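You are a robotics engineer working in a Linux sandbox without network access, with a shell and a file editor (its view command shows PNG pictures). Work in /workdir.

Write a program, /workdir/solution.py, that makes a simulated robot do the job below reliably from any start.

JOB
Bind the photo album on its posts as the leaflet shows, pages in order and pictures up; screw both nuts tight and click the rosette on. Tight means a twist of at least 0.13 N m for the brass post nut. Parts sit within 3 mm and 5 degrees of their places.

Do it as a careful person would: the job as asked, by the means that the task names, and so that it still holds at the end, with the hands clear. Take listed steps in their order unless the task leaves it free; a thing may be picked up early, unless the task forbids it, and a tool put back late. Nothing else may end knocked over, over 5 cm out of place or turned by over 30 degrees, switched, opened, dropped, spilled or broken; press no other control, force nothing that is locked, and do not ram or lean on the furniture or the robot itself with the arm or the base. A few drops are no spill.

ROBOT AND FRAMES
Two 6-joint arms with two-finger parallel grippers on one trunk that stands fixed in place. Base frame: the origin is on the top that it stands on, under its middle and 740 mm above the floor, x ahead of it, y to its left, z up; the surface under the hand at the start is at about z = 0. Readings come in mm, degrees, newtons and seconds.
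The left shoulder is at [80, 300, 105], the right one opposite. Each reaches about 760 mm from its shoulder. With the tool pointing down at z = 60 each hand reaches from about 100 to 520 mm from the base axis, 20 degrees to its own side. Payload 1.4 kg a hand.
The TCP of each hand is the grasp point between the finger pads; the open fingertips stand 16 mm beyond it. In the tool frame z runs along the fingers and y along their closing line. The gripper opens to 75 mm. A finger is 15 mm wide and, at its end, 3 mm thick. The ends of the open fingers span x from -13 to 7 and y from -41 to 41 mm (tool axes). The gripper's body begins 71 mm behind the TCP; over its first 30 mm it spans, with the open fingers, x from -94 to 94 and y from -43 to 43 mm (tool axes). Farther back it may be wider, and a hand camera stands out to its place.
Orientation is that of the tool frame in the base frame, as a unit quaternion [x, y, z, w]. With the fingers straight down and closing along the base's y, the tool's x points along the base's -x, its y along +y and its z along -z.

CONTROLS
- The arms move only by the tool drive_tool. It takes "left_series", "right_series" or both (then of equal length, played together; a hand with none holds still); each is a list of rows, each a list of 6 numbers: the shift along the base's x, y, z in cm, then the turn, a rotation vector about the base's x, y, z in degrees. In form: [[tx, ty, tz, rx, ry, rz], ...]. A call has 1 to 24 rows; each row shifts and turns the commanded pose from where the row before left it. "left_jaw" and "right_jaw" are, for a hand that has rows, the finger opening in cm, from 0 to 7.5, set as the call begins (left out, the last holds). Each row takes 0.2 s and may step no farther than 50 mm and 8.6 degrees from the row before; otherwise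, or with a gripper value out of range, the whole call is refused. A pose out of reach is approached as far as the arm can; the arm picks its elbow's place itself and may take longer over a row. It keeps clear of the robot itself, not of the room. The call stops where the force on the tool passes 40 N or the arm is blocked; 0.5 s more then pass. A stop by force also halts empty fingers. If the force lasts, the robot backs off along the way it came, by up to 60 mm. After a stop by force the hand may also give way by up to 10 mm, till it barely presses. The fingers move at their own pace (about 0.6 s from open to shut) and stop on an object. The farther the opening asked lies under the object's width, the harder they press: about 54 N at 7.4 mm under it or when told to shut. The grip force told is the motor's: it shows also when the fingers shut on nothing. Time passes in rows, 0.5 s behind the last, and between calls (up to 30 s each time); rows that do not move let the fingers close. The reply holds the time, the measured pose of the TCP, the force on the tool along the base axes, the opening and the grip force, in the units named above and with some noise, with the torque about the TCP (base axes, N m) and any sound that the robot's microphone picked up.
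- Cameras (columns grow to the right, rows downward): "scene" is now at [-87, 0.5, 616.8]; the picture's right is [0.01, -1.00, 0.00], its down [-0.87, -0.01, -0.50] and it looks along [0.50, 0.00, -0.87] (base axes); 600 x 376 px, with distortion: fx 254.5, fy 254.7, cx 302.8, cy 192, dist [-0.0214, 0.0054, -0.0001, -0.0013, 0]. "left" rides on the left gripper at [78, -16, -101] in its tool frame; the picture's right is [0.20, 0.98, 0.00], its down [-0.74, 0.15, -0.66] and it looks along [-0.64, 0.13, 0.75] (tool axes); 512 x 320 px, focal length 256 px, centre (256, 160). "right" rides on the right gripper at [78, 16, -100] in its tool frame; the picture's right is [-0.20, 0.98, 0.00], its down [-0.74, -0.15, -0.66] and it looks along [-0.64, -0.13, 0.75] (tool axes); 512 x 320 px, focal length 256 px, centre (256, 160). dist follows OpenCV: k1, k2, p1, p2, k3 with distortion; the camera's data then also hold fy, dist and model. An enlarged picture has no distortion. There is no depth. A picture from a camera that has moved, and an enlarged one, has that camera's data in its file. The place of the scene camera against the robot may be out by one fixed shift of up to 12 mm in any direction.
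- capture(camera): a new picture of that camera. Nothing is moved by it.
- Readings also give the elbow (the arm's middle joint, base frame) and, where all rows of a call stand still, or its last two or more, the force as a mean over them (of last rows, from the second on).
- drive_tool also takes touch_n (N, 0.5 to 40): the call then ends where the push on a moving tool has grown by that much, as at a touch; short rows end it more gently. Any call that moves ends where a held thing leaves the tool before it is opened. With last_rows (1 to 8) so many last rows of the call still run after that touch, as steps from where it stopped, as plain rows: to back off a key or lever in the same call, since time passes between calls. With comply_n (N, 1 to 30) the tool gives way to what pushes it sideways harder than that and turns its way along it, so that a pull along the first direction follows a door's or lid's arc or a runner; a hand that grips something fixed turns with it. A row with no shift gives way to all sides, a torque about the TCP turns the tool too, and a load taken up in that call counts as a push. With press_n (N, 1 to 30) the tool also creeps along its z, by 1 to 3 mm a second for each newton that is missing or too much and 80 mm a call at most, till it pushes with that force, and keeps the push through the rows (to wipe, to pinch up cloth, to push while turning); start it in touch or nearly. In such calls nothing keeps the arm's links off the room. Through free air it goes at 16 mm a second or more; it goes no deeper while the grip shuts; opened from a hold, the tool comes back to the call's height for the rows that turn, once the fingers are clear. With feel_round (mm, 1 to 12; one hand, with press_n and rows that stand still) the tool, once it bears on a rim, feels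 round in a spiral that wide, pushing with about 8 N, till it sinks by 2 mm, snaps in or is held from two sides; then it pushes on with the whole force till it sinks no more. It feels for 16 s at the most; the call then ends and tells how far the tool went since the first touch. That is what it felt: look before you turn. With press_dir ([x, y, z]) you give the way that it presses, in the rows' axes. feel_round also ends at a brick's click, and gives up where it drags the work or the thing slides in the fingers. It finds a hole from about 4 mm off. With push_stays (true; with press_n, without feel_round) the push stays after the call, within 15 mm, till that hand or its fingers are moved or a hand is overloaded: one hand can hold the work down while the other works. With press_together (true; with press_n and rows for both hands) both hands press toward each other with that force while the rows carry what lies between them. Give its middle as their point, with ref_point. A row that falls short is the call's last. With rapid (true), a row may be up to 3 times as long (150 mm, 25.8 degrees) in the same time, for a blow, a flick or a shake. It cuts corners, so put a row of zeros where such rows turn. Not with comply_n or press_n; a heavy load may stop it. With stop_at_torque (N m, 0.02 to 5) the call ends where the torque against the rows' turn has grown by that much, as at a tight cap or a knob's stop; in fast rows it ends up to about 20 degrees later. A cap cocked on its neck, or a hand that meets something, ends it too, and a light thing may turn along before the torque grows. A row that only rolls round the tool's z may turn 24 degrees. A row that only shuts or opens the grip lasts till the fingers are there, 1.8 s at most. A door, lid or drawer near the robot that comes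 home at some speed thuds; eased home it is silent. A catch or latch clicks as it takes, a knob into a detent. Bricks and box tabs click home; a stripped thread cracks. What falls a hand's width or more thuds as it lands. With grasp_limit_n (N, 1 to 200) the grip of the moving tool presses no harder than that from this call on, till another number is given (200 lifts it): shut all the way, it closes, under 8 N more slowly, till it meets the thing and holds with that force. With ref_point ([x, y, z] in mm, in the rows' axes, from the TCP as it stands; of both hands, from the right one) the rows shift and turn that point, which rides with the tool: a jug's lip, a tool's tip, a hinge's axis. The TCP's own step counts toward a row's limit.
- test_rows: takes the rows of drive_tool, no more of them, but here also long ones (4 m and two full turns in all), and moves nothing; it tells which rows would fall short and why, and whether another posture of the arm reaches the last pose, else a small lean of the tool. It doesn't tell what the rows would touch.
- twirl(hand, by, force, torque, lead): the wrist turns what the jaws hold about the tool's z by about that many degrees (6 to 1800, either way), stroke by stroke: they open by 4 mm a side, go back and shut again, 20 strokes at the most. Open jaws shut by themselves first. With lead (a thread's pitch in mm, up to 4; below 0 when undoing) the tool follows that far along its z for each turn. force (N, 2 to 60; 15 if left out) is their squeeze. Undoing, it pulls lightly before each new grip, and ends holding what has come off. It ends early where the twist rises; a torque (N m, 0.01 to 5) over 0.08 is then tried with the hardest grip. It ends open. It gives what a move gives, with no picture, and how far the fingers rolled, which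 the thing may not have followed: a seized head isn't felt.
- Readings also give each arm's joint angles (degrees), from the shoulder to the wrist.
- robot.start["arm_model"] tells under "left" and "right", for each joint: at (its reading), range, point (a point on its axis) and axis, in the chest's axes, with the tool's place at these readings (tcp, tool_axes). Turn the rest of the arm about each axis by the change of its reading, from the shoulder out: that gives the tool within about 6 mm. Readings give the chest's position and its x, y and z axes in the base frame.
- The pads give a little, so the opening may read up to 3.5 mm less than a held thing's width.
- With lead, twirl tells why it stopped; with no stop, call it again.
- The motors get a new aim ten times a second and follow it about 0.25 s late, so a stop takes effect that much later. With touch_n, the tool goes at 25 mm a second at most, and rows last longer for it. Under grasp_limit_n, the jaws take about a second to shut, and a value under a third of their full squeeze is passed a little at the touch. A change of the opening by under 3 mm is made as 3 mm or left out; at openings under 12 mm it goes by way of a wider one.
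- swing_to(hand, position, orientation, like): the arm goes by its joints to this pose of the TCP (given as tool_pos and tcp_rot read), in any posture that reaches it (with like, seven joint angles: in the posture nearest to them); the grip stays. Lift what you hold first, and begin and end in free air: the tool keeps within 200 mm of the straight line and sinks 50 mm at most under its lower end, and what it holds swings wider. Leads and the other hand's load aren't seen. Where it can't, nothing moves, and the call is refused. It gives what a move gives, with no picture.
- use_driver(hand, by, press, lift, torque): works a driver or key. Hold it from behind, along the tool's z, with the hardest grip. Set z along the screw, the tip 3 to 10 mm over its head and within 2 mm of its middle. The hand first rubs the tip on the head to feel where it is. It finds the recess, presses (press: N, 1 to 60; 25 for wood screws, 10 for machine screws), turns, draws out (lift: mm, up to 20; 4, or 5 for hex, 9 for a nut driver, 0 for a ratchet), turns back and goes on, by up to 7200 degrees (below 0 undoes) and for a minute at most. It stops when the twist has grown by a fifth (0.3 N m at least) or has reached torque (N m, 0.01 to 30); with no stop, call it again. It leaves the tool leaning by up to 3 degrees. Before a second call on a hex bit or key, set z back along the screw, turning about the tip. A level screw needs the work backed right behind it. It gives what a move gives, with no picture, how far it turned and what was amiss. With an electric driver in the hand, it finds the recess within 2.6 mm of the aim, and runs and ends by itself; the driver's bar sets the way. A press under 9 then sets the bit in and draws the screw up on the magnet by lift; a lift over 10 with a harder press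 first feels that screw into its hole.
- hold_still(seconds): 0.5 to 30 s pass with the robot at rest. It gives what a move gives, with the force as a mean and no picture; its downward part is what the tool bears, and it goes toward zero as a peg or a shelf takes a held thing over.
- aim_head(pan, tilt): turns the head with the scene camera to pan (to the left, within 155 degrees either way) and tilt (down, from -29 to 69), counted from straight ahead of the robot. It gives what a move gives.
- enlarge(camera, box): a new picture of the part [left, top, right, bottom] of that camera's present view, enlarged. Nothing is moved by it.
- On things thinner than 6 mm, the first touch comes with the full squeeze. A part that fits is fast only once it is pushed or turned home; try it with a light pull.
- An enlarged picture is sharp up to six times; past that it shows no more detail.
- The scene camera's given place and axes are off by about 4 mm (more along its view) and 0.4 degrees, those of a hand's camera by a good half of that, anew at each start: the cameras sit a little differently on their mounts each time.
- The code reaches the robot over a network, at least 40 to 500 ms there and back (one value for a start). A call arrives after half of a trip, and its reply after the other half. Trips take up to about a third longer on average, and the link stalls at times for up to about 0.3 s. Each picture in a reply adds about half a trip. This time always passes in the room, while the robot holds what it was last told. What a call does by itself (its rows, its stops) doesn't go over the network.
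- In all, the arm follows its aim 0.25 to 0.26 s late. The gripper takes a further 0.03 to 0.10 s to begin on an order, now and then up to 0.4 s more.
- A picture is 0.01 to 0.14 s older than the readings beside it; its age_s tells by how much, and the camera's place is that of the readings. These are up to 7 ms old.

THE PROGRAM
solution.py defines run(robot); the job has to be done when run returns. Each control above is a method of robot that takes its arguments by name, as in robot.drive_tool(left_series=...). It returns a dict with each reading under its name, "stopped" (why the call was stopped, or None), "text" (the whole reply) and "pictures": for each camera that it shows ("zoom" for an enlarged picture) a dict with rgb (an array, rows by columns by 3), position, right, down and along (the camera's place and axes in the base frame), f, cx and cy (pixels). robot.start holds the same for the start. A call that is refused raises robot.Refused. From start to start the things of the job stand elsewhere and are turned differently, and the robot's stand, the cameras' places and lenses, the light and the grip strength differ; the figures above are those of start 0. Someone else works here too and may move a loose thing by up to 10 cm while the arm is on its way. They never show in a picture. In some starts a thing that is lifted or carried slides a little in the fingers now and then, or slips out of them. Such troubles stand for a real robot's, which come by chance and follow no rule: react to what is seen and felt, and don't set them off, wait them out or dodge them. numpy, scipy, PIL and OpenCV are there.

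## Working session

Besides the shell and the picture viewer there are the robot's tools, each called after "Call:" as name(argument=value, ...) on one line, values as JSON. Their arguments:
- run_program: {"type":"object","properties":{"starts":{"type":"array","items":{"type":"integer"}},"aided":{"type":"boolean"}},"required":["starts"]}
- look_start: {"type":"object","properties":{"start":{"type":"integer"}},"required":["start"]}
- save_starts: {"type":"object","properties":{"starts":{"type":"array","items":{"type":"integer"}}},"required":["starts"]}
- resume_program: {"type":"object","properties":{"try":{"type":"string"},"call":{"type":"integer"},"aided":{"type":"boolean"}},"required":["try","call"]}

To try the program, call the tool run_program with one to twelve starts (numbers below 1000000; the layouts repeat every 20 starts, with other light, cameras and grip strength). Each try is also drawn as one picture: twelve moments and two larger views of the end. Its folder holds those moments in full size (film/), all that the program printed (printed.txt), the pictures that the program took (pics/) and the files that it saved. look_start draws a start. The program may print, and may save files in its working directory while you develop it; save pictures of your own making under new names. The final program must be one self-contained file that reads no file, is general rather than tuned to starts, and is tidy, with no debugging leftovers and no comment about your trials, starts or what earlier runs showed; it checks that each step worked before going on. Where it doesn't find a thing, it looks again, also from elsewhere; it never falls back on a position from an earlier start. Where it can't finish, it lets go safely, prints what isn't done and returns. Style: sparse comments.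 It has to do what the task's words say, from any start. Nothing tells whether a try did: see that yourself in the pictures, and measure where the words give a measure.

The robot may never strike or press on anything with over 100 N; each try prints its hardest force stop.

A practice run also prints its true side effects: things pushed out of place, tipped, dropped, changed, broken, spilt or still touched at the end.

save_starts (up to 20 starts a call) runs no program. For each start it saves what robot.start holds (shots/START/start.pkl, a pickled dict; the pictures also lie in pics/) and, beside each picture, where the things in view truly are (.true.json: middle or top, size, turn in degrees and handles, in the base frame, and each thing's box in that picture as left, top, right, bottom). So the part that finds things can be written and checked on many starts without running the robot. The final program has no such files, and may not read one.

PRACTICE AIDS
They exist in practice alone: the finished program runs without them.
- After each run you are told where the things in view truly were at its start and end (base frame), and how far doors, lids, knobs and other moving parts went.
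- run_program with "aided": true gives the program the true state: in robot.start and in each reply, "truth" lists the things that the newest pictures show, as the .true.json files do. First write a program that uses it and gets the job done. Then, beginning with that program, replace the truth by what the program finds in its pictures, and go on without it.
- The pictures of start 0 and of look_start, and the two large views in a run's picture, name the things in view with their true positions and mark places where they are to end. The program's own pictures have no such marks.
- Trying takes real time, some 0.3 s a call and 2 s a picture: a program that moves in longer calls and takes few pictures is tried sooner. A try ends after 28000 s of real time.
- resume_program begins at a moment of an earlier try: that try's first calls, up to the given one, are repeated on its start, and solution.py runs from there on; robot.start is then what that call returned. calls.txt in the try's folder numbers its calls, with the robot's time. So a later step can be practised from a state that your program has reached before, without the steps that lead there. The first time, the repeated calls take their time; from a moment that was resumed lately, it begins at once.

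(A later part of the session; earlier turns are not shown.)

```bash
cd /workdir; cat src/1_geom.py src/3_arm.py
```

```text
"""Binds the photo album: threads pages, spacers and cover on the posts, screws both nuts down, clicks the rosette on.

Lengths are in mm, poses are 4 x 4 matrices in the base frame. A flat part's origin is the middle of its
underside, with x toward its holes; a round part's origin is the middle of its underside, with z as its axis.
"""
from collections import namedtuple
from functools import lru_cache
from itertools import product

import cv2
import numpy as np
from scipy.spatial.transform import Rotation

LEAFLET = ['blue', 'spacer', 'yellow', 'spacer', 'pink', 'spacer', 'green', 'spacer', 'orange', 'spacer', 'cover']
TABLE, MAT, RAILS = 0.0, 9.0, 19.0
POSTS = np.array([[20.0, -50.0], [20.0, 50.0]])
POST_TOP, SHOULDER = 56.0, 44.5
STUD, STUD_HEIGHT = np.array([-8.0, 0.0]), 6.0
FINGERTIP = 16.0
UP = np.array([0.0, 0.0, 1.0])


class Trouble(Exception):
    pass


def unit(v):
    return v / (np.linalg.norm(v, axis=-1, keepdims=True) + 1e-12)


def turn(vector):
    return cv2.Rodrigues(np.asarray(vector, float))[0]


def turn_of(R):
    return Rotation.from_matrix(R[:3, :3]).as_rotvec()


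def pose(p=(0, 0, 0), R=np.eye(3)):
    T = np.eye(4)
    T[:3, :3], T[:3, 3] = R, p
    return T


def spin(x=0.0, y=0.0, z=0.0):
    return pose(R=turn(np.radians([x, y, z])))


def shift(x=0.0, y=0.0, z=0.0):
    return pose((x, y, z))


def inv(T):
    return pose(-T[:3, :3].T @ T[:3, 3], T[:3, :3].T)


def carry(T, points):
    return np.asarray(points, float) @ T[:3, :3].T + T[:3, 3]


def nudge(T, d):
    """Shifts a pose by d[:3] and turns it about its own origin by d[3:], both in base axes."""
    return pose(T[:3, 3] + d[:3], turn(d[3:]) @ T[:3, :3])


def between(A, B):
    return np.r_[B[:3, 3] - A[:3, 3], turn_of(B[:3, :3] @ A[:3, :3].T)]


def apart(A, B):
    d = between(A, B)
    return np.linalg.norm(d[:3]), np.degrees(np.linalg.norm(d[3:]))


def heading(T):
    return np.degrees(np.arctan2(T[1, 0], T[0, 0]))


def lean(T):
    return np.degrees(np.arccos(np.clip(T[2, 2], -1, 1)))


def level(T):
    return shift(*T[:3, 3]) @ spin(z=heading(T))


def pointing(yaw, tilt=0.0):
    """Tool orientation: fingers down, turned by yaw, then tilted about the closing line (below 0 lowers the camera)."""
    return spin(z=yaw) @ spin(y=180) @ spin(y=tilt)


def spread(mm, degrees):
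    """Covariance of a pose from its standard deviations."""
    return np.diag(np.r_[np.ones(3) * mm, np.radians(np.ones(3) * degrees)] ** 2)


def block(*ranges):
    return np.array(list(product(*ranges)), float)


def lathe(profile, at=(0, 0), n=32):
    a = np.arange(n) * 2 * np.pi / n
    return np.vstack([np.c_[at[0] + r * np.cos(a), at[1] + r * np.sin(a), np.full(n, z)] for r, z in profile])


JOINTS = [0, 1, 3, 4, 5, 6]
HAND_SEAT = np.array([4.2, 0, -1.2])
APEX = np.array([[2.0, -39.3, 17.0], [2.0, 39.3, 17.0]])
CAMERA = np.vstack([block((55, 100), (-42, 42), (-85, -135)), block((-10,), (-20, 20), (-110, -150))])
FLANKS = (block((-96, -60), (-43, 43), (-51, -101)),
          np.vstack([block((55,), (-42, 42), (-85, -135)), block((98,), (-42, 42), (-106, -135))]))
TIP = block((-7, 3.5), (0,), (16.5,))
TUCKED = np.radians([0, -15, 112, 66, 90, 0])
HOVER, CRAMPED = 98.0, 145.0


def hover(T):
    return shift(z=HOVER - T[2, 3]) @ T


def fingertips(gap):
    return np.vstack([TIP + (0, y, 0) for y in (-gap / 2, gap / 2)])


def gripper(gap):
    """Convex pieces of a hand, in its tool frame."""
    pieces = []
    for side in (-1, 1):
        h = gap / 2
        knee = np.vstack([block((-30, 5), (h,), (-10,)), block((-28, 3), (h + 9,), (-10,))])
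        tip = block((-7, 4), (h, h + 3), (17,))
        root = np.vstack([block((-60, 8), (h,), (-62,)), block((-60,), (h,), (-37,)),
                          block((-60, 3), (h + 29,), (-62, -48))])
        pieces += [np.vstack([knee, tip]) * [1, side, 1], np.vstack([knee, root]) * [1, side, 1]]
    return pieces + [block((-80, 12), (-50, 50), (-56, -95)), block((-80, -9), (-36, 36), (-95, -190))]


@lru_cache
def skin(gap):
    """Points all over a hand with its camera."""
    t = np.linspace(0, 1, 9)[:, None, None, None]
    points = [(piece[:, None] * t + piece * (1 - t)).reshape(-1, 3) for piece in gripper(gap) + list(FLANKS)]
    return np.unique(np.vstack(points).round(1), axis=0)


class Arm:
    """One arm, with a model of how its true pose differs from its readings, learnt from its camera.

    The error terms are: joint offsets (6), sag under gravity (6), the place of the arm's foot (6),
    the camera's seat on the hand (6) and the hand's seat on the wrist (3).
    """

    def __init__(self, robot, side):
        self.robot, self.side, self.sign = robot, side, 1 if side == 'left' else -1
        model, chest = robot.start['arm_model'][side], np.array(robot.start['chest position'])
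        self.zero, self.limits = np.radians(model['at'])[JOINTS], np.radians(model['range'])[JOINTS]
        self.pivots, self.axes = np.array(model['point'])[JOINTS] + chest, unit(np.array(model['axis'])[JOINTS])
        self.home = pose(model['tcp'] + chest, Rotation.from_matrix(np.array(model['tool_axes']).T).as_matrix())
        self.errors = np.r_[np.zeros(18), -HAND_SEAT, np.zeros(3), HAND_SEAT]
        self.doubt = np.diag(np.r_[np.radians([2.5] * 6 + [0, 0.1, 0.1, 0.4, 0.8, 0]), [6, 6, 3], np.radians([0.3] * 3),
                                   [2.8, 2.2, 2.8], np.radians([0.25] * 3), [1.5] * 3] ** 2)
        self.take(robot.start)
        picture = robot.start['pictures'][side]
        self.mount = inv(self.reading) @ picture_pose(picture)
        self.lens = picture['f'], np.array([picture['cx'], picture['cy']]), np.array(picture['rgb'].shape[1::-1])
        self.cast, self.fix, self.origin, self.views = np.zeros(2), np.eye(4), np.zeros(3), 0
        self.load = self.source = None

    def take(self, reply):
        side = self.side
        self.reading = pose(reply[side + '_tool_pos'], Rotation.from_quat(reply[side + '_tcp_rot']).as_matrix())
        self.q = np.radians(reply[side + '_joint angles'])[JOINTS]
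        self.gap, self.force = reply[side + '_finger_gap'], np.array(reply[side + '_force'])
        self.twist = reply[side + '_torque'][2]  #dbg
        return reply

    def chain(self, q):
        T, pivots, axes = np.eye(4), np.zeros((6, 3)), np.zeros((6, 3))
        for i in range(6):
            pivots[i], axes[i] = carry(T, self.pivots[i]), T[:3, :3] @ self.axes[i]
            R = turn(self.axes[i] * (q[i] - self.zero[i]))
            T = T @ pose(self.pivots[i] - R @ self.pivots[i], R)
        return T @ self.home, pivots, axes

    def warp(self, q, errors=None):
        """What has to be put before a read pose to give the true one."""
        errors = self.errors if errors is None else errors
        T, pivots, axes = self.chain(q)
        centres = np.vstack([(pivots[1:4] + pivots[2:5]) / 2, pivots[5], (2 * pivots[5] + T[:3, 3]) / 3])
        weights = np.array([0.015, 0.010, 0.0045, 0.004, 0.009])
        torque = np.array([(np.cross(UP, centres - pivots[i]) @ axes[i] * weights)[max(i - 1, 0):].sum()
                           for i in range(6)])
        bent = self.chain(q + errors[:6] + errors[6:12] * (torque - [0, 8.5, 5.8, 0, 0, 0]))[0]
        foot = shift(*self.pivots[0])
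        return nudge(foot, errors[12:18]) @ inv(foot) @ bent @ shift(*errors[24:27]) @ inv(T)

    def seat(self, errors=None):
        return nudge(self.mount, (self.errors if errors is None else errors)[18:24])

    @property
    def T(self):
        return self.fix @ self.warp(self.q) @ self.reading

    def learn(self, residual, noise):
        """Kalman update of the error terms from a function that gives what a measurement misses by."""
        r = residual(self.errors)
        J = np.array([(r - residual(self.errors + 1e-4 * e)) / 1e-4 for e in np.eye(len(self.errors))]).T
        gain = self.doubt @ J.T @ np.linalg.inv(J @ self.doubt @ J.T + noise)
        self.errors = self.errors + gain @ r
        self.doubt = self.doubt - gain @ J @ self.doubt
        self.origin = (self.warp(self.zero) @ self.home - self.home)[:3, 3]

    def learn_camera(self, T, cov):
        DBG.log('cam', self.side, 'miss', between(self.warp(self.q) @ self.reading, T @ inv(self.seat())) * [1, 1, 1, 57.3, 57.3, 57.3], 'sd', np.sqrt(np.diag(cov))[:3])  #dbg
        self.learn(lambda e: between(self.warp(self.q, e) @ self.reading @ self.seat(e), T), cov + spread(0.8, 0.2))
        self.fix = T @ inv(self.warp(self.q) @ self.reading @ self.seat())
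        self.views += 1

    def learn_fingers(self, views):
        """Finds the open fingertips, which stay put while the background changes, and so the camera's seat."""
        f, centre, _ = self.lens
        light = cv2.resize(np.mean([v.rgb.mean(2) for v in views], 0), None, fx=4, fy=4, interpolation=cv2.INTER_CUBIC)

        def expected(errors):
            q = carry(inv(self.seat(errors)), APEX)
            return q[:, :2] / q[:, 2:] * f + centre

        tips = []
        for u, v in (expected(self.errors) * 4).astype(int):
            patch = light[v - 64:v + 80, u - 64:u + 64]
            dark, bright = np.percentile(patch[-30:], 8), np.median(patch[:30])
            count, labels = cv2.connectedComponents((patch < 0.55 * dark + 0.45 * bright).astype(np.uint8))
            rows, columns = np.nonzero(labels == 1 + np.bincount(labels[-1], minlength=count + 1)[1:].argmax())
            if bright < 1.3 * dark or len(rows) < 500 or rows.min() < 4:
                return False
            tips.append([(u - 63.5 + columns[rows < rows.min() + 10].mean()) / 4, (v - 64 + rows.min()) / 4])
        miss = np.array(tips) - expected(self.errors)
        DBG.log('fingers', self.side, miss.ravel())  #dbg
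        if (np.abs(miss[0] - miss[1]) > (12, 4)).any():
            return False
        self.learn(lambda e: (tips - expected(e)).ravel(), np.eye(4) * 0.5 ** 2)
        return True

    def joints(self, T, q):
        """The joint angles near q that give a pose by the arm's plain geometry, or None."""
        for _ in range(30):
            at, pivots, axes = self.chain(q)
            miss = between(at, T) * [1, 1, 1, 200, 200, 200]
            if np.abs(miss).max() < 0.01:
                return q
            J = np.vstack([np.cross(axes, at[:3, 3] - pivots).T, 200 * axes.T])
            d = np.linalg.solve(J.T @ J + 20 * np.eye(6), J.T @ miss)
            q = np.clip(q + d * min(1, 0.5 / np.abs(d).max()), self.limits[:, 0] - 0.3, self.limits[:, 1] + 0.3)
        return None

    def solve(self, T, seed=None):
        """Joint readings that put the tool truly at T, or None."""
        q = np.radians([self.bearing(T[:3, 3]) * self.axes[0, 2], 15, 100, 60, 90, 0]) if seed is None else seed
        for _ in range(2):
            q = None if q is None else self.joints(inv(self.warp(q)) @ T, q)
        return q

    def bearing(self, point):
        x, y, _ = point - self.pivots[0]
        return np.degrees(np.arctan2(y, x))

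    def span(self, point):
        return np.linalg.norm((point - self.pivots[0])[:2])

    def room(self, q):
        """Degrees left to a stretched elbow or a joint limit: of the readings, or the hard one just beyond it."""
        def margin(q, beyond):
            if q is None:
                return -90.0
            return np.degrees(min(np.r_[q - self.limits[:, 0], self.limits[:, 1] - q].min() + beyond, (q[2] - 0.3) / 2))

        room = margin(q, 0)
        if room < 0:
            return room
        return min(room, margin(self.joints(shift(*-self.origin) @ self.warp(q) @ self.chain(q)[0], q), 0.035))

    def within_reach(self, T):
        """The pose, drawn in toward the arm's foot as far as that is needed."""
        inward = unit((self.pivots[0] - T[:3, 3]) * [1, 1, 0])
        for mm in range(0, 100, 8):
            if self.room(self.solve(shift(*inward * mm) @ T)) > 2.5:
                return shift(*inward * mm) @ T
        return T

    def above(self, T):
        """A pose to hover at over another: within reach, and clear of the arm's own foot."""
        away = unit((T[:3, 3] - self.pivots[0]) * [1, 1, 0])
        return self.within_reach(shift(*away * max(0, CRAMPED - self.span(T[:3, 3]))) @ hover(T))

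    def rows(self, poses):
        steps = [between(a, b) for a, b in zip([self.reading] + poses[:-1], poses)]
        return [[float(v) for v in np.r_[d[:3] / 10, np.degrees(d[3:])]] for d in steps]

    def drive(self, rows, jaw=None, **options):
        if jaw is not None:
            options[self.side + '_jaw'] = float(np.clip(jaw, 0, 75)) / 10
            self.load = None
        for i in range(0, len(rows), 24):
            reply = self.take(self.robot.drive_tool(**{self.side + '_series': rows[i:i + 24]}, **options))
            DBG.reply(self, reply)  #dbg
            if self.load and self.gap < 6:
                lost, self.load = self.load, None
                raise Trouble(f'the {lost.kind} part slipped out of the fingers')
            if reply['stopped'] or 'out of reach' in reply['text']:
                break
        return reply

    def reach(self, readings, jaw=None, **options):
        """Drives through read poses. If something holds the hand up, the command is taken back to where it got."""
        reply = self.drive(self.rows(readings), jaw, **options)
        mm, degrees = apart(self.reading, readings[-1])
        if mm > 7 or degrees > 2.5: DBG.log('short', self.side, mm, degrees, self.force)  #dbg
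        if (mm > 16 or degrees > 5) and not reply['stopped'] and 'out of reach' not in reply['text']:
            self.slide(between(readings[-1], self.reading))
            raise Trouble(f'the {self.side} hand is held up')
        return reply

    def rest(self):
        return self.take(self.robot.hold_still(seconds=0.5))

    def jaw(self, opening, **options):
        return self.drive([[0.0] * 6] * 2, opening, **options)

    def grip(self, thing, *widths):
        """Eases the tips off what they press on, shuts them and tells by the opening whether they have the part."""
        for _ in range(4):
            if self.force[2] > 9:
                self.slide(np.r_[0, 0, 1.5, 0, 0, 0])
        self.jaw(0, grasp_limit_n=40)
        DBG.log('gripped', thing.kind, self.gap, self.force)  #dbg
        if min(widths) - 4 < self.gap + 1 < max(widths) + 4:
            self.load, self.source = thing, self.T
        return self.load is thing

    def release(self):
        self.jaw(self.gap + 16)

    def rise(self):
        self.fix = np.eye(4)
        if self.T[2, 3] < HOVER - 5:
            self.move(self.above(self.T))

    def set_down(self, T):
        """Lowers what the fingers hold to a tool pose, or till it touches, and leaves it there."""
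        self.move(shift(z=14) @ T, pace=20)
        self.move(shift(z=6) @ T, pace=4)
        self.slide(np.r_[0, 0, T[2, 3] - 1.5 - self.T[2, 3], 0, 0, 0], pace=2, touch_n=10)
        DBG.log('set down', between(T, self.T) * DEG, self.force)  #dbg
        self.release()
        self.rest()
        self.rise()

    def put_back(self):
        self.travel(self.above(self.source))
        self.set_down(shift(z=1) @ self.source)

    def follow(self, way, jaw=None, **options):
        """Moves the command through a series of shifts and turns (base axes), each counted from where it stands."""
        back = self.warp(self.q)[:3, :3].T
        steps = np.diff(np.vstack([way, way[-1], way[-1]]), axis=0, prepend=0)
        return self.drive(np.c_[steps[:, :3] @ back.T / 10, np.degrees(steps[:, 3:] @ back.T)].tolist(), jaw, **options)

    def slide(self, d, pace=15.0, jaw=None, **options):
        n = int(max(1, np.ceil(np.linalg.norm(d[:3]) / pace), np.ceil(np.degrees(np.linalg.norm(d[3:])) / 6)))
        return self.follow(np.outer(np.arange(1, n + 1) / n, d), jaw, **options)

    def sway(self, d, width, phase):
        """Like `slide`, but the last millimetres down are slow and the hand swings through its line to all sides."""
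        t = np.arange(1, 23) / 22
        quick, angle = np.minimum(1, 5 * t), 1.5 * np.pi * t + phase
        swing = width * np.sin(11 * np.pi * t)
        detour = np.c_[swing * np.cos(angle), swing * np.sin(angle), 6.5 * (quick - t), np.zeros((22, 3))]
        return self.follow(np.outer(quick, d) + detour)

    def move(self, T, pace=15.0, jaw=None, within=None, **options):
        """Takes the tool straight to a true pose; with `within`, corrects till it rests that near."""
        for _ in range(1 if within is None else 4):
            goal = inv(self.fix) @ T
            q = self.solve(goal, self.q)
            if q is None:
                raise Trouble('a pose is out of reach')
            d = between(self.reading, inv(self.warp(q)) @ goal)
            n = int(max(1, np.ceil(np.linalg.norm(d[:3]) / pace), np.ceil(np.degrees(np.linalg.norm(d[3:])) / 6)))
            reply = self.reach([nudge(self.reading, d * min(1, (i + 1) / n)) for i in range(n + 1)], jaw, **options)
            mm, degrees = apart(self.T, T)
            if reply['stopped'] or within is None or (mm < within and degrees < within) or self.force[2] > 12:
                break
        return reply

    def trace(self, poses, jaw=None, catch_up=True, **options):
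        """Takes the tool through true poses; without `catch_up` only by their steps, as suits a hand that is held."""
        q, readings = self.q, []
        for T in poses:
            q = self.solve(inv(self.fix) @ T, q)
            if q is None:
                raise Trouble('a pose is out of reach')
            readings.append(inv(self.warp(q)) @ inv(self.fix) @ T)
        rows = np.array(self.rows(readings))
        return self.drive((rows[1:] + catch_up * rows[0] / len(rows[1:])).tolist(), jaw, **options)

    def path(self, q):
        qs = [self.q + (q - self.q) * t for t in np.linspace(0, 1, 200)]
        poses = [self.chain(k)[0] for k in qs]
        cost = np.cumsum([0] + [max(mm / 38, degrees / 7) for mm, degrees in map(apart, poses[:-1], poses[1:])])
        n = int(np.ceil(cost[-1])) + 1
        marks = np.r_[0.5, np.ones(n - 2), 0.5].cumsum() / (n - 1) if n > 2 else np.arange(1, n + 1) / n
        low = min(poses[0][2, 3], poses[-1][2, 3])
        shares = np.interp(marks * cost[-1], cost, np.linspace(0, 1, 200))
        poses = [self.chain(self.q + (q - self.q) * t)[0] for t in shares]
        return [shift(z=max(0, low - T[2, 3])) @ T for T in poses]

    def allows(self, poses):
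        """Asks the robot whether the tool gets to the first pose and on through the others without meeting it."""
        qs = [self.solve(T) for T in poses]
        if any(q is None for q in qs):
            return False
        way = self.path(qs[0])
        way = way[::-1][::len(way) // 12 + 1][::-1] + [self.chain(q)[0] for q in qs[1:]]
        try:
            return 'fall short' not in self.robot.test_rows(**{self.side + '_series': self.rows(way)})['text']
        except self.robot.Refused:
            return False

    def sweep(self, q, jaw=None):
        """Takes the joints evenly to these readings."""
        self.fix = np.eye(4)
        for _ in range(3):
            reply = self.reach(self.path(q), jaw)
            if reply['stopped']:
                raise Trouble(f'the {self.side} arm was stopped on its way: {reply["stopped"]}')
            if apart(self.reading, self.chain(q)[0])[0] < 15 and np.abs(self.q - q).max() < 0.1:
                return
        raise Trouble(f'the {self.side} arm does not get where it should')

    def travel(self, T, jaw=None):
        q = self.solve(T)
        if self.room(q) < 0:
            raise Trouble('a pose is out of reach')
        if (self.outward() > 40 and self.outward(q) < 30) or (self.load and not self.allows([T])):
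            self.park(20)
        self.sweep(q, jaw)

    def outward(self, q=None):
        return np.degrees((self.q if q is None else q)[0]) * self.axes[0, 2] * self.sign

    def park(self, degrees=20):
        """Folds the arm over its foot, turned outward."""
        q = TUCKED.copy()
        q[0] = np.radians(degrees) * self.axes[0, 2] * self.sign
        if np.abs(self.q - q).max() < 0.05:
            return
        if np.abs(self.q - q)[1:3].max() > 0.3 and degrees > self.outward() + 25:
            self.sweep(np.r_[self.q[0] + (q[0] - self.q[0]) * 0.2, q[1:]])
        self.sweep(q)

    def look(self, points=None, most=4.0):
        """A view from this hand's camera, enlarged on the points if there are any."""
        if points is None:
            picture = self.robot.capture(camera=self.side)['pictures'][self.side]
        else:
            box = frame(self.T @ self.seat(), *self.lens, points, most)
            picture = self.robot.enlarge(camera=self.side, box=box)['pictures']['zoom']
        self.reading = picture_pose(picture) @ inv(self.mount)
        view = View(picture, Thing('camera', self.T @ self.seat()), self.cast)
        self.mask(view, 2 if points is None else 4)
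        return view

    def mask(self, view, margin=4):
        T = self.T
        foreign = np.linalg.norm(view.camera.p - carry(T, self.mount[:3, 3])) > 40
        for piece in gripper(self.gap) + [CAMERA] * int(foreign):
            view.hide(carry(T, piece), margin)

    def aimed(self, point, azimuth, elevation, distance):
        """The tool pose whose camera looks at a point from that side."""
        seat = self.seat()
        x, _, z = seat[:3, 2]
        tilt = np.degrees(np.arcsin(min(1, np.sin(np.radians(elevation)) / np.hypot(x, z))) - np.arctan2(z, -x))
        axis = (pointing(0, tilt) @ seat)[:3, 2]
        T = pointing(azimuth + 180 - np.degrees(np.arctan2(axis[1], axis[0])), tilt)
        return shift(*(point - carry(T @ seat, (0, 0, distance)))) @ T
```

```bash
cd /workdir; cat src/2_vision.py
```

```text
# Colours as (log red/green, log blue/green), relative to the grey mat.
HUES = dict(blue=(-0.36, 0.37), yellow=(0.19, -0.78), pink=(0.6, 0.25), green=(-0.48, -0.43), orange=(0.54, -0.6),
            cover=(-0.5, 0.03), back=(-0.5, 0.03), spacer=(0.27, -0.39), posts=(0.26, -0.8), nut=(0.28, -0.95),
            rosette=(1.05, 0.05))
RADIUS = dict(nut=10.4, rosette=13.8)
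PAGES = ('blue', 'yellow', 'pink', 'green', 'orange')
PHOTO = ((-25, 9), (-67, 67))
LABELS = [((-19.3, -1), (22, 67)), ((-19.3, -1), (-67, -22))]


def half_width(kind):
    return 8.0 if kind == 'spacer' else 28.0


def thickness(kind):
    return dict(spacer=4.0, cover=5.0, back=5.0, nut=14.0, rosette=12.0).get(kind, 3.0)


def holes(kind):
    return POSTS - [20.0 * (kind == 'spacer'), 0]


def shapes(kind):
    """Convex pieces whose outlines show in a picture: the 'body', an 'inlay' of other colour, or a 'hole'."""
    if kind == 'posts':
        tip = [(2.4, POST_TOP - 10), (2.4, POST_TOP - 1.5), (1.4, POST_TOP)]
        return [('tip', lathe(tip, at, 16)) for at in POSTS]
    if kind == 'nut':
        head, collar = lathe([(10.25, 5), (10.25, 13.2), (9.5, 14)]), lathe([(6, 0), (6, 5)])
        return [('body', head), ('body', collar), ('hole', lathe([(2.7, 14)], n=16))]
    if kind == 'rosette':
        return [('body', lathe([(14.1, 2), (14.1, 9), (11, 12)], n=12))]
    w, t = half_width(kind), thickness(kind)
    out = [('body', block((-w, w), (-75, 75), (0, t)))]
    if kind != 'back':
        out += [('hole', lathe([(3.1, t)], at, 24)) for at in holes(kind)]
    if kind in PAGES:
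        out.append(('inlay', block(*PHOTO, (t, t + 4))))
    if kind == 'cover':
        out += [('inlay', block(*label, (t + 0.3,))) for label in LABELS]
    return out


def chroma(rgb):
    log = np.log(np.maximum(rgb, 0) + 6)
    return np.stack([log[..., 0] - log[..., 1], log[..., 2] - log[..., 1]], -1)


def likeness(colours, kind, pale=1.0):
    """0 to 1: how well chroma values fit a kind's hue, with more room in saturation than in tint."""
    hue, richest = np.array(HUES[kind]), 1.75 if kind == 'spacer' else 2.1
    size = np.linalg.norm(hue)
    along = colours @ hue / size ** 2
    across = colours @ np.array([-hue[1], hue[0]]) / size / (0.05 + 0.2 * size)
    saturation = np.clip((along / pale - 0.35) / 0.35, 0, 1) * np.clip((richest - along) / 0.5, 0, 1)
    return saturation * np.exp(-0.5 * across ** 2)


class Thing:
    def __init__(self, kind, T):
        self.kind, self.T = kind, T
        self.shapes = shapes(kind) if kind in HUES else []
        self.views, self.astray = [], False

    @property
    def p(self):
        return self.T[:3, 3]

    def points(self):
        return carry(self.T, np.vstack([points for _, points in self.shapes]))


class View:
    """A picture. Its camera is a Thing that several views may share."""

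    def __init__(self, picture, camera, cast):
        self.rgb = picture['rgb'].astype(np.float32)
        self.f, self.centre = picture['f'], np.array([picture['cx'], picture['cy']], float)
        self.camera, self.cast = camera, cast
        self.size = np.array(self.rgb.shape[1::-1])
        self.clear = np.ones(self.rgb.shape[:2], np.float32)

    def project(self, points):
        q = (points - self.camera.p) @ self.camera.T[:3, :3]
        return q[..., :2] / np.maximum(q[..., 2:], 1) * self.f + self.centre - 0.5, q[..., 2]

    def sample(self, image, uv):
        grid = uv.reshape(len(uv), -1, 2).astype(np.float32)
        return cv2.remap(image, grid, None, cv2.INTER_LINEAR).reshape(uv.shape[:-1] + image.shape[2:])

    def sees(self, points):
        uv, depth = self.project(np.atleast_2d(points))
        return (self.sample(self.clear, uv) > 0.99) & (depth > 15)

    def hide(self, points, margin=3):
        uv, depth = self.project(points)
        if depth.max() > 10:
            hull = cv2.convexHull(np.clip(uv, -8000, 8000).round().astype(np.int32))
            cv2.fillConvexPoly(self.clear, hull, 0)
            cv2.polylines(self.clear, [hull], True, 0, 2 * margin)

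    def colours(self, rgb):
        return chroma(rgb) - self.cast

    def margin(self, thing):
        """The colours along a flat part's top by its holes, as far as they are in sight."""
        w = half_width(thing.kind)
        X = carry(thing.T, block((w - 12, w - 8, w - 4), np.linspace(-70, 70, 15), (thickness(thing.kind),)))
        return self.colours(self.sample(self.rgb, self.project(X)[0]))[self.sees(X)]

    def sheen(self, thing):
        """How much of its saturation a flat part's top keeps; seen at a slant it pales."""
        colours, hue = self.margin(thing), np.array(HUES[thing.kind])
        return 1.0 if len(colours) < 6 else float(np.clip(np.percentile(colours @ hue, 35) / (hue @ hue), 0.3, 1))

    def shows(self, thing):
        """Whether a flat part's own colour is seen where it is thought to be."""
        like = likeness(self.margin(thing), thing.kind, self.sheen(thing))
        DBG.log('   shows', thing.kind, len(like), like.sum() / max(1, len(like)))  #dbg
        return like.sum() > 0.45 * max(len(like), 6)

    def backdrop(self, kind, centre):
        """How pale a round part may be taken to be, given what surrounds it; its sides mirror that."""
        uv = self.project(centre + carry(pose(R=self.camera.T[:3, :3]), lathe([(RADIUS[kind] + 8, 0)])))[0]
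        hue = np.array(HUES[kind])
        along = self.colours(self.sample(self.rgb, uv)) @ hue / (hue @ hue)
        return 0.42 + 1.8 * np.clip(np.percentile(along, 75), 0, 0.3)

    def plan(self, xs, ys, z):
        """The picture laid flat on a level plane (rows along x, columns along y), and where it is valid."""
        uv, depth = self.project(np.stack([*np.meshgrid(xs, ys, indexing='ij'), np.full((len(xs), len(ys)), z)], -1))
        return self.sample(self.rgb, uv), self.sample(self.clear, uv) * (depth > 15)

    def outline(self, points, step):
        """Points along the outline of a convex piece, their outward normals in the picture, and their segments."""
        uv, depth = self.project(points)
        if depth.min() < 5 or (uv.max(0) < 0).any() or (uv.min(0) > self.size).any():
            return None
        a = cv2.convexHull(uv.astype(np.float32), returnPoints=False)[:, 0]
        b = np.roll(a, -1)
        length = np.linalg.norm(uv[b] - uv[a], axis=1) + 1e-9
        ends = np.cumsum(length)
        step = np.clip(ends[-1] / 20, 1.0, step)
        s = np.arange(step / 2, ends[-1], max(step, ends[-1] / 600))
        k = np.searchsorted(ends, s)
        t = 1 - (ends[k] - s) / length[k]
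        if len(points) <= 8:
            straight = np.minimum(t, 1 - t) * length[k] > 2
            k, t = k[straight], t[straight]
        a, b = a[k], b[k]
        t = t * depth[a] / (t * depth[a] + (1 - t) * depth[b])
        normal = unit(uv[b] - uv[a]) @ np.array([[0, -1], [1, 0]])
        normal *= np.sign(((uv[a] - uv.mean(0)) * normal).sum(1))[:, None]
        return points[a] + (points[b] - points[a]) * t[:, None], normal, a, b


class Edges:
    """Where the outlines of one thing are found in one view."""

    def __init__(self, view, thing, reach):
        self.view, self.thing = view, thing
        rows, self.tried, self.holes = [np.zeros((0, 8))], 0, []
        self.pales = (0.42, 1.1) if thing.kind in RADIUS else (1.0,) if thing.kind == 'posts' else (view.sheen(thing),)
        for role, local in thing.shapes:
            points = carry(thing.T, local)
            found = view.outline(points, 4.0)
            if found is None or (role in ('hole', 'inlay') and (view.camera.p - thing.p) @ thing.T[:3, 2] < 0):
                continue
            X, normal, a, b = found
            low = np.maximum(local[a, 2], local[b, 2]) < local[:, 2].min() + 0.01
            low &= np.ptp(local[:, 2]) > 0
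            keep = view.sees(X) & ~(low & (role == 'tip')) if len(X) else np.zeros(0, bool)
            if keep.sum() < 4:
                continue
            X, normal, low = X[keep], normal[keep] * (1 if role in ('body', 'tip') else -1), low[keep]
            uv, depth = view.project(X)
            span = min(reach, 3.0) if role == 'hole' else reach
            offset, good = self.search(uv, normal, np.clip(span * view.f / np.median(depth), 2, 40), role)
            weight = np.where(low, 0.3, 1.0) * dict(tip=2.0, hole=1.5).get(role, 1.0)
            rows.append(np.c_[carry(inv(thing.T), X), uv + normal * offset[:, None], normal, weight][good])
            self.tried += len(X)
            if role == 'hole':
                self.holes.append(good.mean())
        rows = np.vstack(rows)
        self.local, self.uv, self.normal, self.weight = rows[:, :3], rows[:, 3:5], rows[:, 5:7], rows[:, 7]

    def search(self, uv, normal, span, role):
        view = self.view
        s = np.arange(-np.ceil(span) - 3, np.ceil(span) + 3.1, 0.5)
        tangent = normal[:, ::-1] * [1, -1]
        grid = (uv[:, None, None] + normal[:, None, None] * s[:, None, None]
                + tangent[:, None, None] * np.array([-1.0, 0, 1])[:, None])
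        rgb, clear = view.sample(view.rgb, grid).mean(2), view.sample(view.clear, grid).min(2) > 0.99
        like = np.mean([likeness(view.colours(rgb), self.thing.kind, pale) for pale in self.pales], 0)
        if role == 'hole':
            light = np.log(rgb.sum(2) + 18)
            like = like * np.exp(-0.5 * ((light - np.median(light[:, :4])) / 0.14) ** 2)
        inner, outer = (rgb[:, 1:-11] + rgb[:, 3:-9]) / 2, (rgb[:, 9:-3] + rgb[:, 11:-1]) / 2
        visible = clear[:, 1:-11] & clear[:, 11:-1]
        step = (like[:, 1:-11] + like[:, 3:-9] - like[:, 9:-3] - like[:, 11:-1]) / 2 * visible
        change, s = rgb[:, 5:-7] - rgb[:, 7:-5], s[6:-6]
        slope = np.maximum((change * unit(inner - outer)).sum(2), 0)
        best = (np.maximum(step, 0) ** 2 * np.sqrt(slope) * np.exp(-0.5 * (s / span) ** 2)).argmax(1)
        each = np.arange(len(uv))
        slope = np.maximum((change * unit(inner - outer)[each, best][:, None]).sum(2), 0) ** 2
        offset = s[best]
        for _ in range(2):
            w = slope * np.exp(-0.5 * (s - offset[:, None]) ** 2 / 1.2 ** 2) + 1e-12
            offset = (w * s).sum(1) / w.sum(1)
        return offset, (step[each, best] > 0.35) & (np.abs(offset - s[best]) < 2)

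    def misfit(self):
        """Distances in pixels, their slopes against a shift of the points, the points, and pixels per mm."""
        view = self.view
        X = carry(self.thing.T, self.local)
        uv, depth = view.project(X)
        flat = (uv + 0.5 - view.centre) / view.f
        slope = np.c_[self.normal, -(self.normal * flat).sum(1)] @ view.camera.T[:3, :3].T * (view.f / depth)[:, None]
        return ((uv - self.uv) * self.normal).sum(1), slope, X, view.f / depth

    def hits(self):
        r, _, _, scale = self.misfit()
        return int((np.abs(r) < np.maximum(1.0, 0.6 * scale)).sum())


class Fit:
    """Moves the free things (cameras or parts, each with a prior covariance) till the outlines match the views."""

    def __init__(self, views, things, free, reaches=(4, 2, 1, 1)):
        self.slot = {thing: slice(6 * i, 6 * i + 6) for i, thing in enumerate(free)}
        first = {thing: thing.T.copy() for thing in free}
        for reach in reaches:
            self.edges = [Edges(view, thing, reach) for view in views for thing in things]
            for _ in range(4):
                H, g = np.zeros((6 * len(free),) * 2), np.zeros(6 * len(free))
                for thing, k in self.slot.items():
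                    H[k, k] = np.linalg.inv(free[thing])
                    g[k] = H[k, k] @ between(first[thing], thing.T)
                for edges in self.edges:
                    if len(edges.uv) < 4:
                        continue
                    r, slope, X, scale = edges.misfit()
                    J = np.zeros((len(r), len(g)))
                    for thing, sign in ((edges.thing, 1), (edges.view.camera, -1)):
                        if thing in self.slot:
                            J[:, self.slot[thing]] = sign * np.c_[slope, np.cross(X - thing.p, slope)]
                    soft = np.maximum(0.5, 0.25 * reach * scale)
                    w = edges.weight / (1 + (r / soft) ** 2) / (1 + soft ** 2) * 0.8
                    H += J.T @ (J * w[:, None])
                    g += J.T @ (w * r)
                d = -np.linalg.solve(H, g) if free else g
                for thing, k in self.slot.items():
                    thing.T = nudge(thing.T, d[k])
        self.cov = np.linalg.inv(H) if free else H
        DBG.fit(self, views, things)  #dbg

    def covariance(self, thing):
        return self.cov[self.slot[thing], self.slot[thing]]

    def count(self, thing=None, view=None):
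        """How many outline points were found where they belong, and which share that is of those in sight."""
        chosen = [e for e in self.edges if thing in (None, e.thing) and view in (None, e.view)]
        hits = sum(e.hits() for e in chosen)
        return hits, hits / max(1, sum(e.tried for e in chosen))

    def holds(self, thing=None, view=None, hits=30, share=0.5):
        n, part = self.count(thing, view)
        return n >= hits and part >= share


def stencil(kind, yaw, mm):
    """Weights that add up a flat part's colour where it belongs and take it off around it and on its inlays."""
    k = np.arange(-86, 86.1, mm)
    x, y = np.moveaxis(np.stack(np.meshgrid(k, k, indexing='ij'), -1) @ spin(z=yaw)[:2, :2], -1, 0)
    w = half_width(kind)
    body = (np.abs(x) < w) & (np.abs(y) < 75)
    rim = (np.abs(x) < w + 9) & (np.abs(y) < 84) & ~((np.abs(x) < w + 3) & (np.abs(y) < 78))
    inlay = np.zeros_like(body)
    for xs, ys in [PHOTO] if kind in PAGES else LABELS if kind == 'cover' else []:
        inlay |= (x > xs[0]) & (x < xs[1]) & (y > ys[0]) & (y < ys[1])
    body &= ~inlay
    return (body / body.sum() - rim / rim.sum() - 0.7 * inlay / max(1, inlay.sum())).astype(np.float32)


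def spot_flat(view, kind, xs, ys, z, most, mm=2.0):
    """Rough poses of flat parts of one kind within a region, best first."""
    xs, ys = np.arange(xs[0] - 90, xs[1] + 90, mm), np.arange(ys[0] - 90, ys[1] + 90, mm)
    rgb, clear = view.plan(xs, ys, z + thickness(kind))
    like = (likeness(view.colours(rgb), kind) * clear).astype(np.float32)
    yaws = np.arange(-84, 96, 6) if kind in ('spacer', 'back') else np.arange(-174, 186, 6)
    best, which = np.full(like.shape, -1.0, np.float32), np.zeros(like.shape)
    for yaw in yaws:
        score = cv2.filter2D(like, -1, stencil(kind, yaw, mm), borderType=cv2.BORDER_CONSTANT)
        which[score > best] = yaw
        best = np.maximum(best, score)
    edge = int(88 / mm)
    best[:edge], best[-edge:], best[:, :edge], best[:, -edge:] = -1, -1, -1, -1
    X, Y = np.meshgrid(xs, ys, indexing='ij')
    found = []
    while len(found) < most and best.max() > 0.2:
        i = np.unravel_index(best.argmax(), best.shape)
        T = shift(X[i], Y[i], z) @ spin(z=which[i])
        found.append(Thing(kind, T))
        local = np.abs(np.stack([X - X[i], Y - Y[i]], -1) @ T[:2, :2])
        best[(local[..., 0] < 1.6 * half_width(kind)) & (local[..., 1] < 100)] = -1
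    return found


def spot_round(view, kind, xs, ys, z):
    """Rough middles of the nuts or rosettes within a region, best first."""
    xs, ys, r = np.arange(xs[0] - 20, xs[1] + 20.0), np.arange(ys[0] - 20, ys[1] + 20.0), RADIUS[kind]
    rgb, clear = view.plan(xs, ys, z)
    like = likeness(view.colours(cv2.GaussianBlur(rgb, (0, 0), 1)), kind, 1.1 if kind == 'nut' else 0.85) * clear
    out = np.hypot(*np.mgrid[-25:26, -25:26])
    disc, ring = out < r - 1, (out > r + 6) & (out < r + 10)
    weights = disc / disc.sum() - 1.5 * ring / ring.sum()
    score = cv2.filter2D(like.astype(np.float32), -1, weights, borderType=cv2.BORDER_CONSTANT)
    found = []
    while score.max() > 0.4 and len(found) < 8:
        i, j = np.unravel_index(score.argmax(), score.shape)
        found.append(np.array([xs[i], ys[j], z]))
        cv2.circle(score, (int(j), int(i)), int(1.8 * r), 0, -1)
    return found


def middle(thing):
    return carry(thing.T, (0, 0, 9.5 if thing.kind == 'nut' else 6))


def round_part(kind, centre, axis):
    side = unit(np.cross(axis, (0.01, 1, 0.02)))
    thing = Thing(kind, pose(R=np.c_[side, np.cross(axis, side), axis]))
    thing.T = shift(*(centre - middle(thing))) @ thing.T
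    return thing


class Patch:
    """The bit of a view round a nut or rosette, at 3 pixels a mm, to try silhouettes on."""

    def __init__(self, view, kind, centre):
        self.view = view
        self.uv, depth = view.project(centre)
        self.scale = 3 * depth / view.f
        grid = self.uv + np.stack(np.mgrid[-90:91, -90:91][::-1], -1) / self.scale
        self.rgb = view.sample(cv2.GaussianBlur(view.rgb, (0, 0), 0.6), grid)
        self.light = np.log(self.rgb.sum(2) + 18)
        self.detail = np.abs(cv2.GaussianBlur(self.light, (0, 0), 0.7) - cv2.GaussianBlur(self.light, (0, 0), 1.4))
        like = likeness(view.colours(self.rgb), kind, view.backdrop(kind, centre))
        self.like = ((like - 0.5) * view.sample(view.clear, grid)).astype(np.float32)

    def pixels(self, points):
        return (self.view.project(points)[0] - self.uv) * self.scale + 90

    def match(self, thing, play):
        """Area in square mm that speaks for a pose, when its silhouette may shift by some mm; and that shift."""
        mask, n = np.zeros((181, 181), np.float32), int(3 * play)
        for _, points in thing.shapes:
            hull = cv2.convexHull((16 * self.pixels(carry(thing.T, points))).astype(np.int32))
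            cv2.fillConvexPoly(mask, hull, 1, shift=4)
        score = cv2.matchTemplate(self.like, mask[n:181 - n, n:181 - n], cv2.TM_CCORR)
        return score.max() / 9, (np.array(cv2.minMaxLoc(score)[3]) - n) / 3

    def rings(self, image, thing, z, *radii):
        """For each set of radii, the image's values on those circles round a part's axis."""
        offset = 3 * self.match(thing, 3)[1]
        circles = [carry(thing.T, lathe([(r, z) for r in group], n=64)) for group in radii]
        return [self.view.sample(image, offset + self.pixels(points)) for points in circles]

    def shows_top(self, thing):
        """Above 0 if the face seen is the top: a nut's is plain, without a collar; the rosette's has no hole."""
        if thing.kind == 'rosette':
            inner, outer = self.rings(self.light, thing, thickness('rosette'), (0.5, 1, 1.5), (5, 6))
            return 5 * (inner.mean() - outer.mean()) + 1.5
        return 2 * np.log(0.024 / np.percentile(self.rings(self.detail, thing, thickness('nut'), (5, 5.5, 6, 6.5)), 95))

    def shows_bore(self, nut, z):
        """How much darker it is where the bore should open than round it."""
        inner, outer = self.rings(self.light, nut, z, (0.5, 1.3), (4, 5))
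        return np.median(outer) - inner.mean()


def axis_of(patches, kind, centre, leans):
    """The axis of a round part that explains its silhouettes and end faces: plumb, or at one of the leans."""
    def outline(axis):
        return np.mean([patch.match(round_part(kind, centre, axis), 8)[0] for patch in patches])

    def face(patch, axis):
        facing = unit(patch.view.camera.p - centre) @ axis
        score = 0
        if abs(facing) > 0.6:
            top = patch.shows_top(round_part(kind, centre, np.sign(facing) * axis))
            score += np.clip(top, -1.5, 2) if facing > 0 else np.clip(-top, -2, 0.5)
        if abs(facing) > 0.4 and kind == 'nut':
            bore = patch.shows_bore(round_part(kind, centre, axis), thickness(kind) * (facing > 0))
            score += np.clip(7 * bore - 2, -2, 2)
        return score

    def merit(axis):
        plumb = (0.01 if len(leans) > 3 else 0.02 if kind == 'nut' else 0.04) * (abs(axis[2]) == 1)
        return outline(axis) * (1 + plumb / len(patches) ** 0.7) + 3 * np.mean([face(patch, axis) for patch in patches])

    def leaning(angle, azimuth):
        return (spin(z=azimuth) @ spin(y=angle))[:3, 2]

    angle, azimuth = max(((a, b) for a in leans for b in range(0, 360, 15)), key=lambda k: merit(leaning(*k)))
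    play = (-6, 0, 6) if len(leans) > 3 else (0,)
    axis = max((leaning(angle + a, azimuth + b) for a in play for b in range(-9, 10, 3)), key=merit)
    axes = [UP, -UP, axis]
    DBG.log('   axis', axis, np.array([merit(a) for a in axes]))  #dbg
    return max(axes, key=merit)


def read_round(kind, views, centre, leans):
    """The pose of a nut or rosette, its axis from all the views and its place from the last; None if it isn't one."""
    for _ in range(2):
        patches = [Patch(view, kind, centre) for view in views]
        thing = round_part(kind, centre, axis_of(patches, kind, centre, leans))
        turned = [thing.T @ spin(z=a) for a in range(0, 30, 3)]
        thing.T = max(turned, key=lambda T: patches[-1].match(Thing(kind, T), 8)[0])
        fit = Fit(views[-1:], [thing], {thing: spread(5, 0.1)}, (5, 2.5, 1.2, 1))
        centre = middle(thing)
    area = patches[-1].match(thing, 2)[0]
    DBG.log('   round', kind, centre, thing.T[:3, 2], fit.count(), area)  #dbg
    return thing if fit.holds(hits=10, share=0.3) and area > 0.55 * RADIUS[kind] ** 2 else None


def swing_camera(view, things, degrees):
    """Coarse search for the turn of a camera that lays the things' colours on their models."""
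    colours = view.colours(cv2.GaussianBlur(view.rgb, (0, 0), 1))
    a = np.radians(np.arange(-degrees, degrees + 0.1, 0.7))
    turns = view.camera.T[:3, :3] @ Rotation.from_rotvec(block(a, a, a[::3])).as_matrix()
    score = np.zeros(len(turns))
    for thing in things:
        if thing.kind in LEAFLET + ['back']:
            like = (likeness(colours, thing.kind) * view.clear).astype(np.float32)
            like, w, ys = cv2.GaussianBlur(like, (0, 0), 1.5), half_width(thing.kind), np.linspace(-70, 70, 8)
            probes = ((3 - w, w - 4), ys, 1), ((-w - 7, w + 7), ys, -0.8), ((0,), (-71, 71), 2), ((0,), (-83, 83), -2)
            for xs, along, weight in probes:
                q = np.einsum('nj,kji->kni', carry(thing.T, block(xs, along, (3,))) - view.camera.p, turns)
                uv = q[..., :2] / np.maximum(q[..., 2:], 1) * view.f + view.centre
                score += weight * view.sample(like, uv).sum(1)
    view.camera.T = pose(view.camera.p, turns[score.argmax()])


def picture_pose(picture):
    axes = np.array([picture['right'], picture['down'], picture['along']]).T
    return pose(picture['position'], Rotation.from_matrix(axes).as_matrix())


def frame(T, f, centre, size, points, most=6.0):
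    """The box to enlarge so that it holds the points."""
    q = carry(inv(T), points)
    uv = q[:, :2] / np.maximum(q[:, 2:], 10) * f + centre
    low, high = np.clip(uv.min(0), 0, size), np.clip(uv.max(0), 0, size)
    half = size / 2 * np.clip(((high - low) / size).max(), 1 / most, 0.9)
    middle = np.clip((low + high) / 2, half, size - half)
    return [int(round(v)) for v in (*(middle - half), *(middle + half))]


class Head:
    """The scene camera. Once aimed it stays put, so one corrected pose serves for all its pictures."""

    def __init__(self, robot):
        self.robot, self.cast = robot, np.zeros(2)

    def aim(self, pan, tilt):
        self.robot.aim_head(pan=pan, tilt=tilt)
        self.robot.hold_still(seconds=0.5)
        picture = self.robot.capture(camera='scene')['pictures']['scene']
        self.camera = Thing('camera', picture_pose(picture))
        self.lens = picture['f'], np.array([picture['cx'], picture['cy']]), np.array(picture['rgb'].shape[1::-1])

    def look(self, points):
        box = frame(self.camera.T, *self.lens, points)
        return View(self.robot.enlarge(camera='scene', box=box)['pictures']['zoom'], self.camera, self.cast)


def colour_cast(view, xs, ys):
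    """Chroma of the grey mat, taken as the commonest nearly neutral colour in a region."""
    rgb, clear = view.plan(np.arange(*xs, 4.0), np.arange(*ys, 4.0), MAT)
    rgb = rgb[(clear > 0.99) & (rgb.mean(-1) > 60) & (rgb.max(-1) < 245)]
    colours, cast = chroma(rgb), np.zeros(2)
    for width in (0.15, 0.1, 0.06):
        near = np.linalg.norm(colours - cast, axis=1) < width
        if near.sum() > 50:
            cast = np.median(colours[near], axis=0)
    return cast
```

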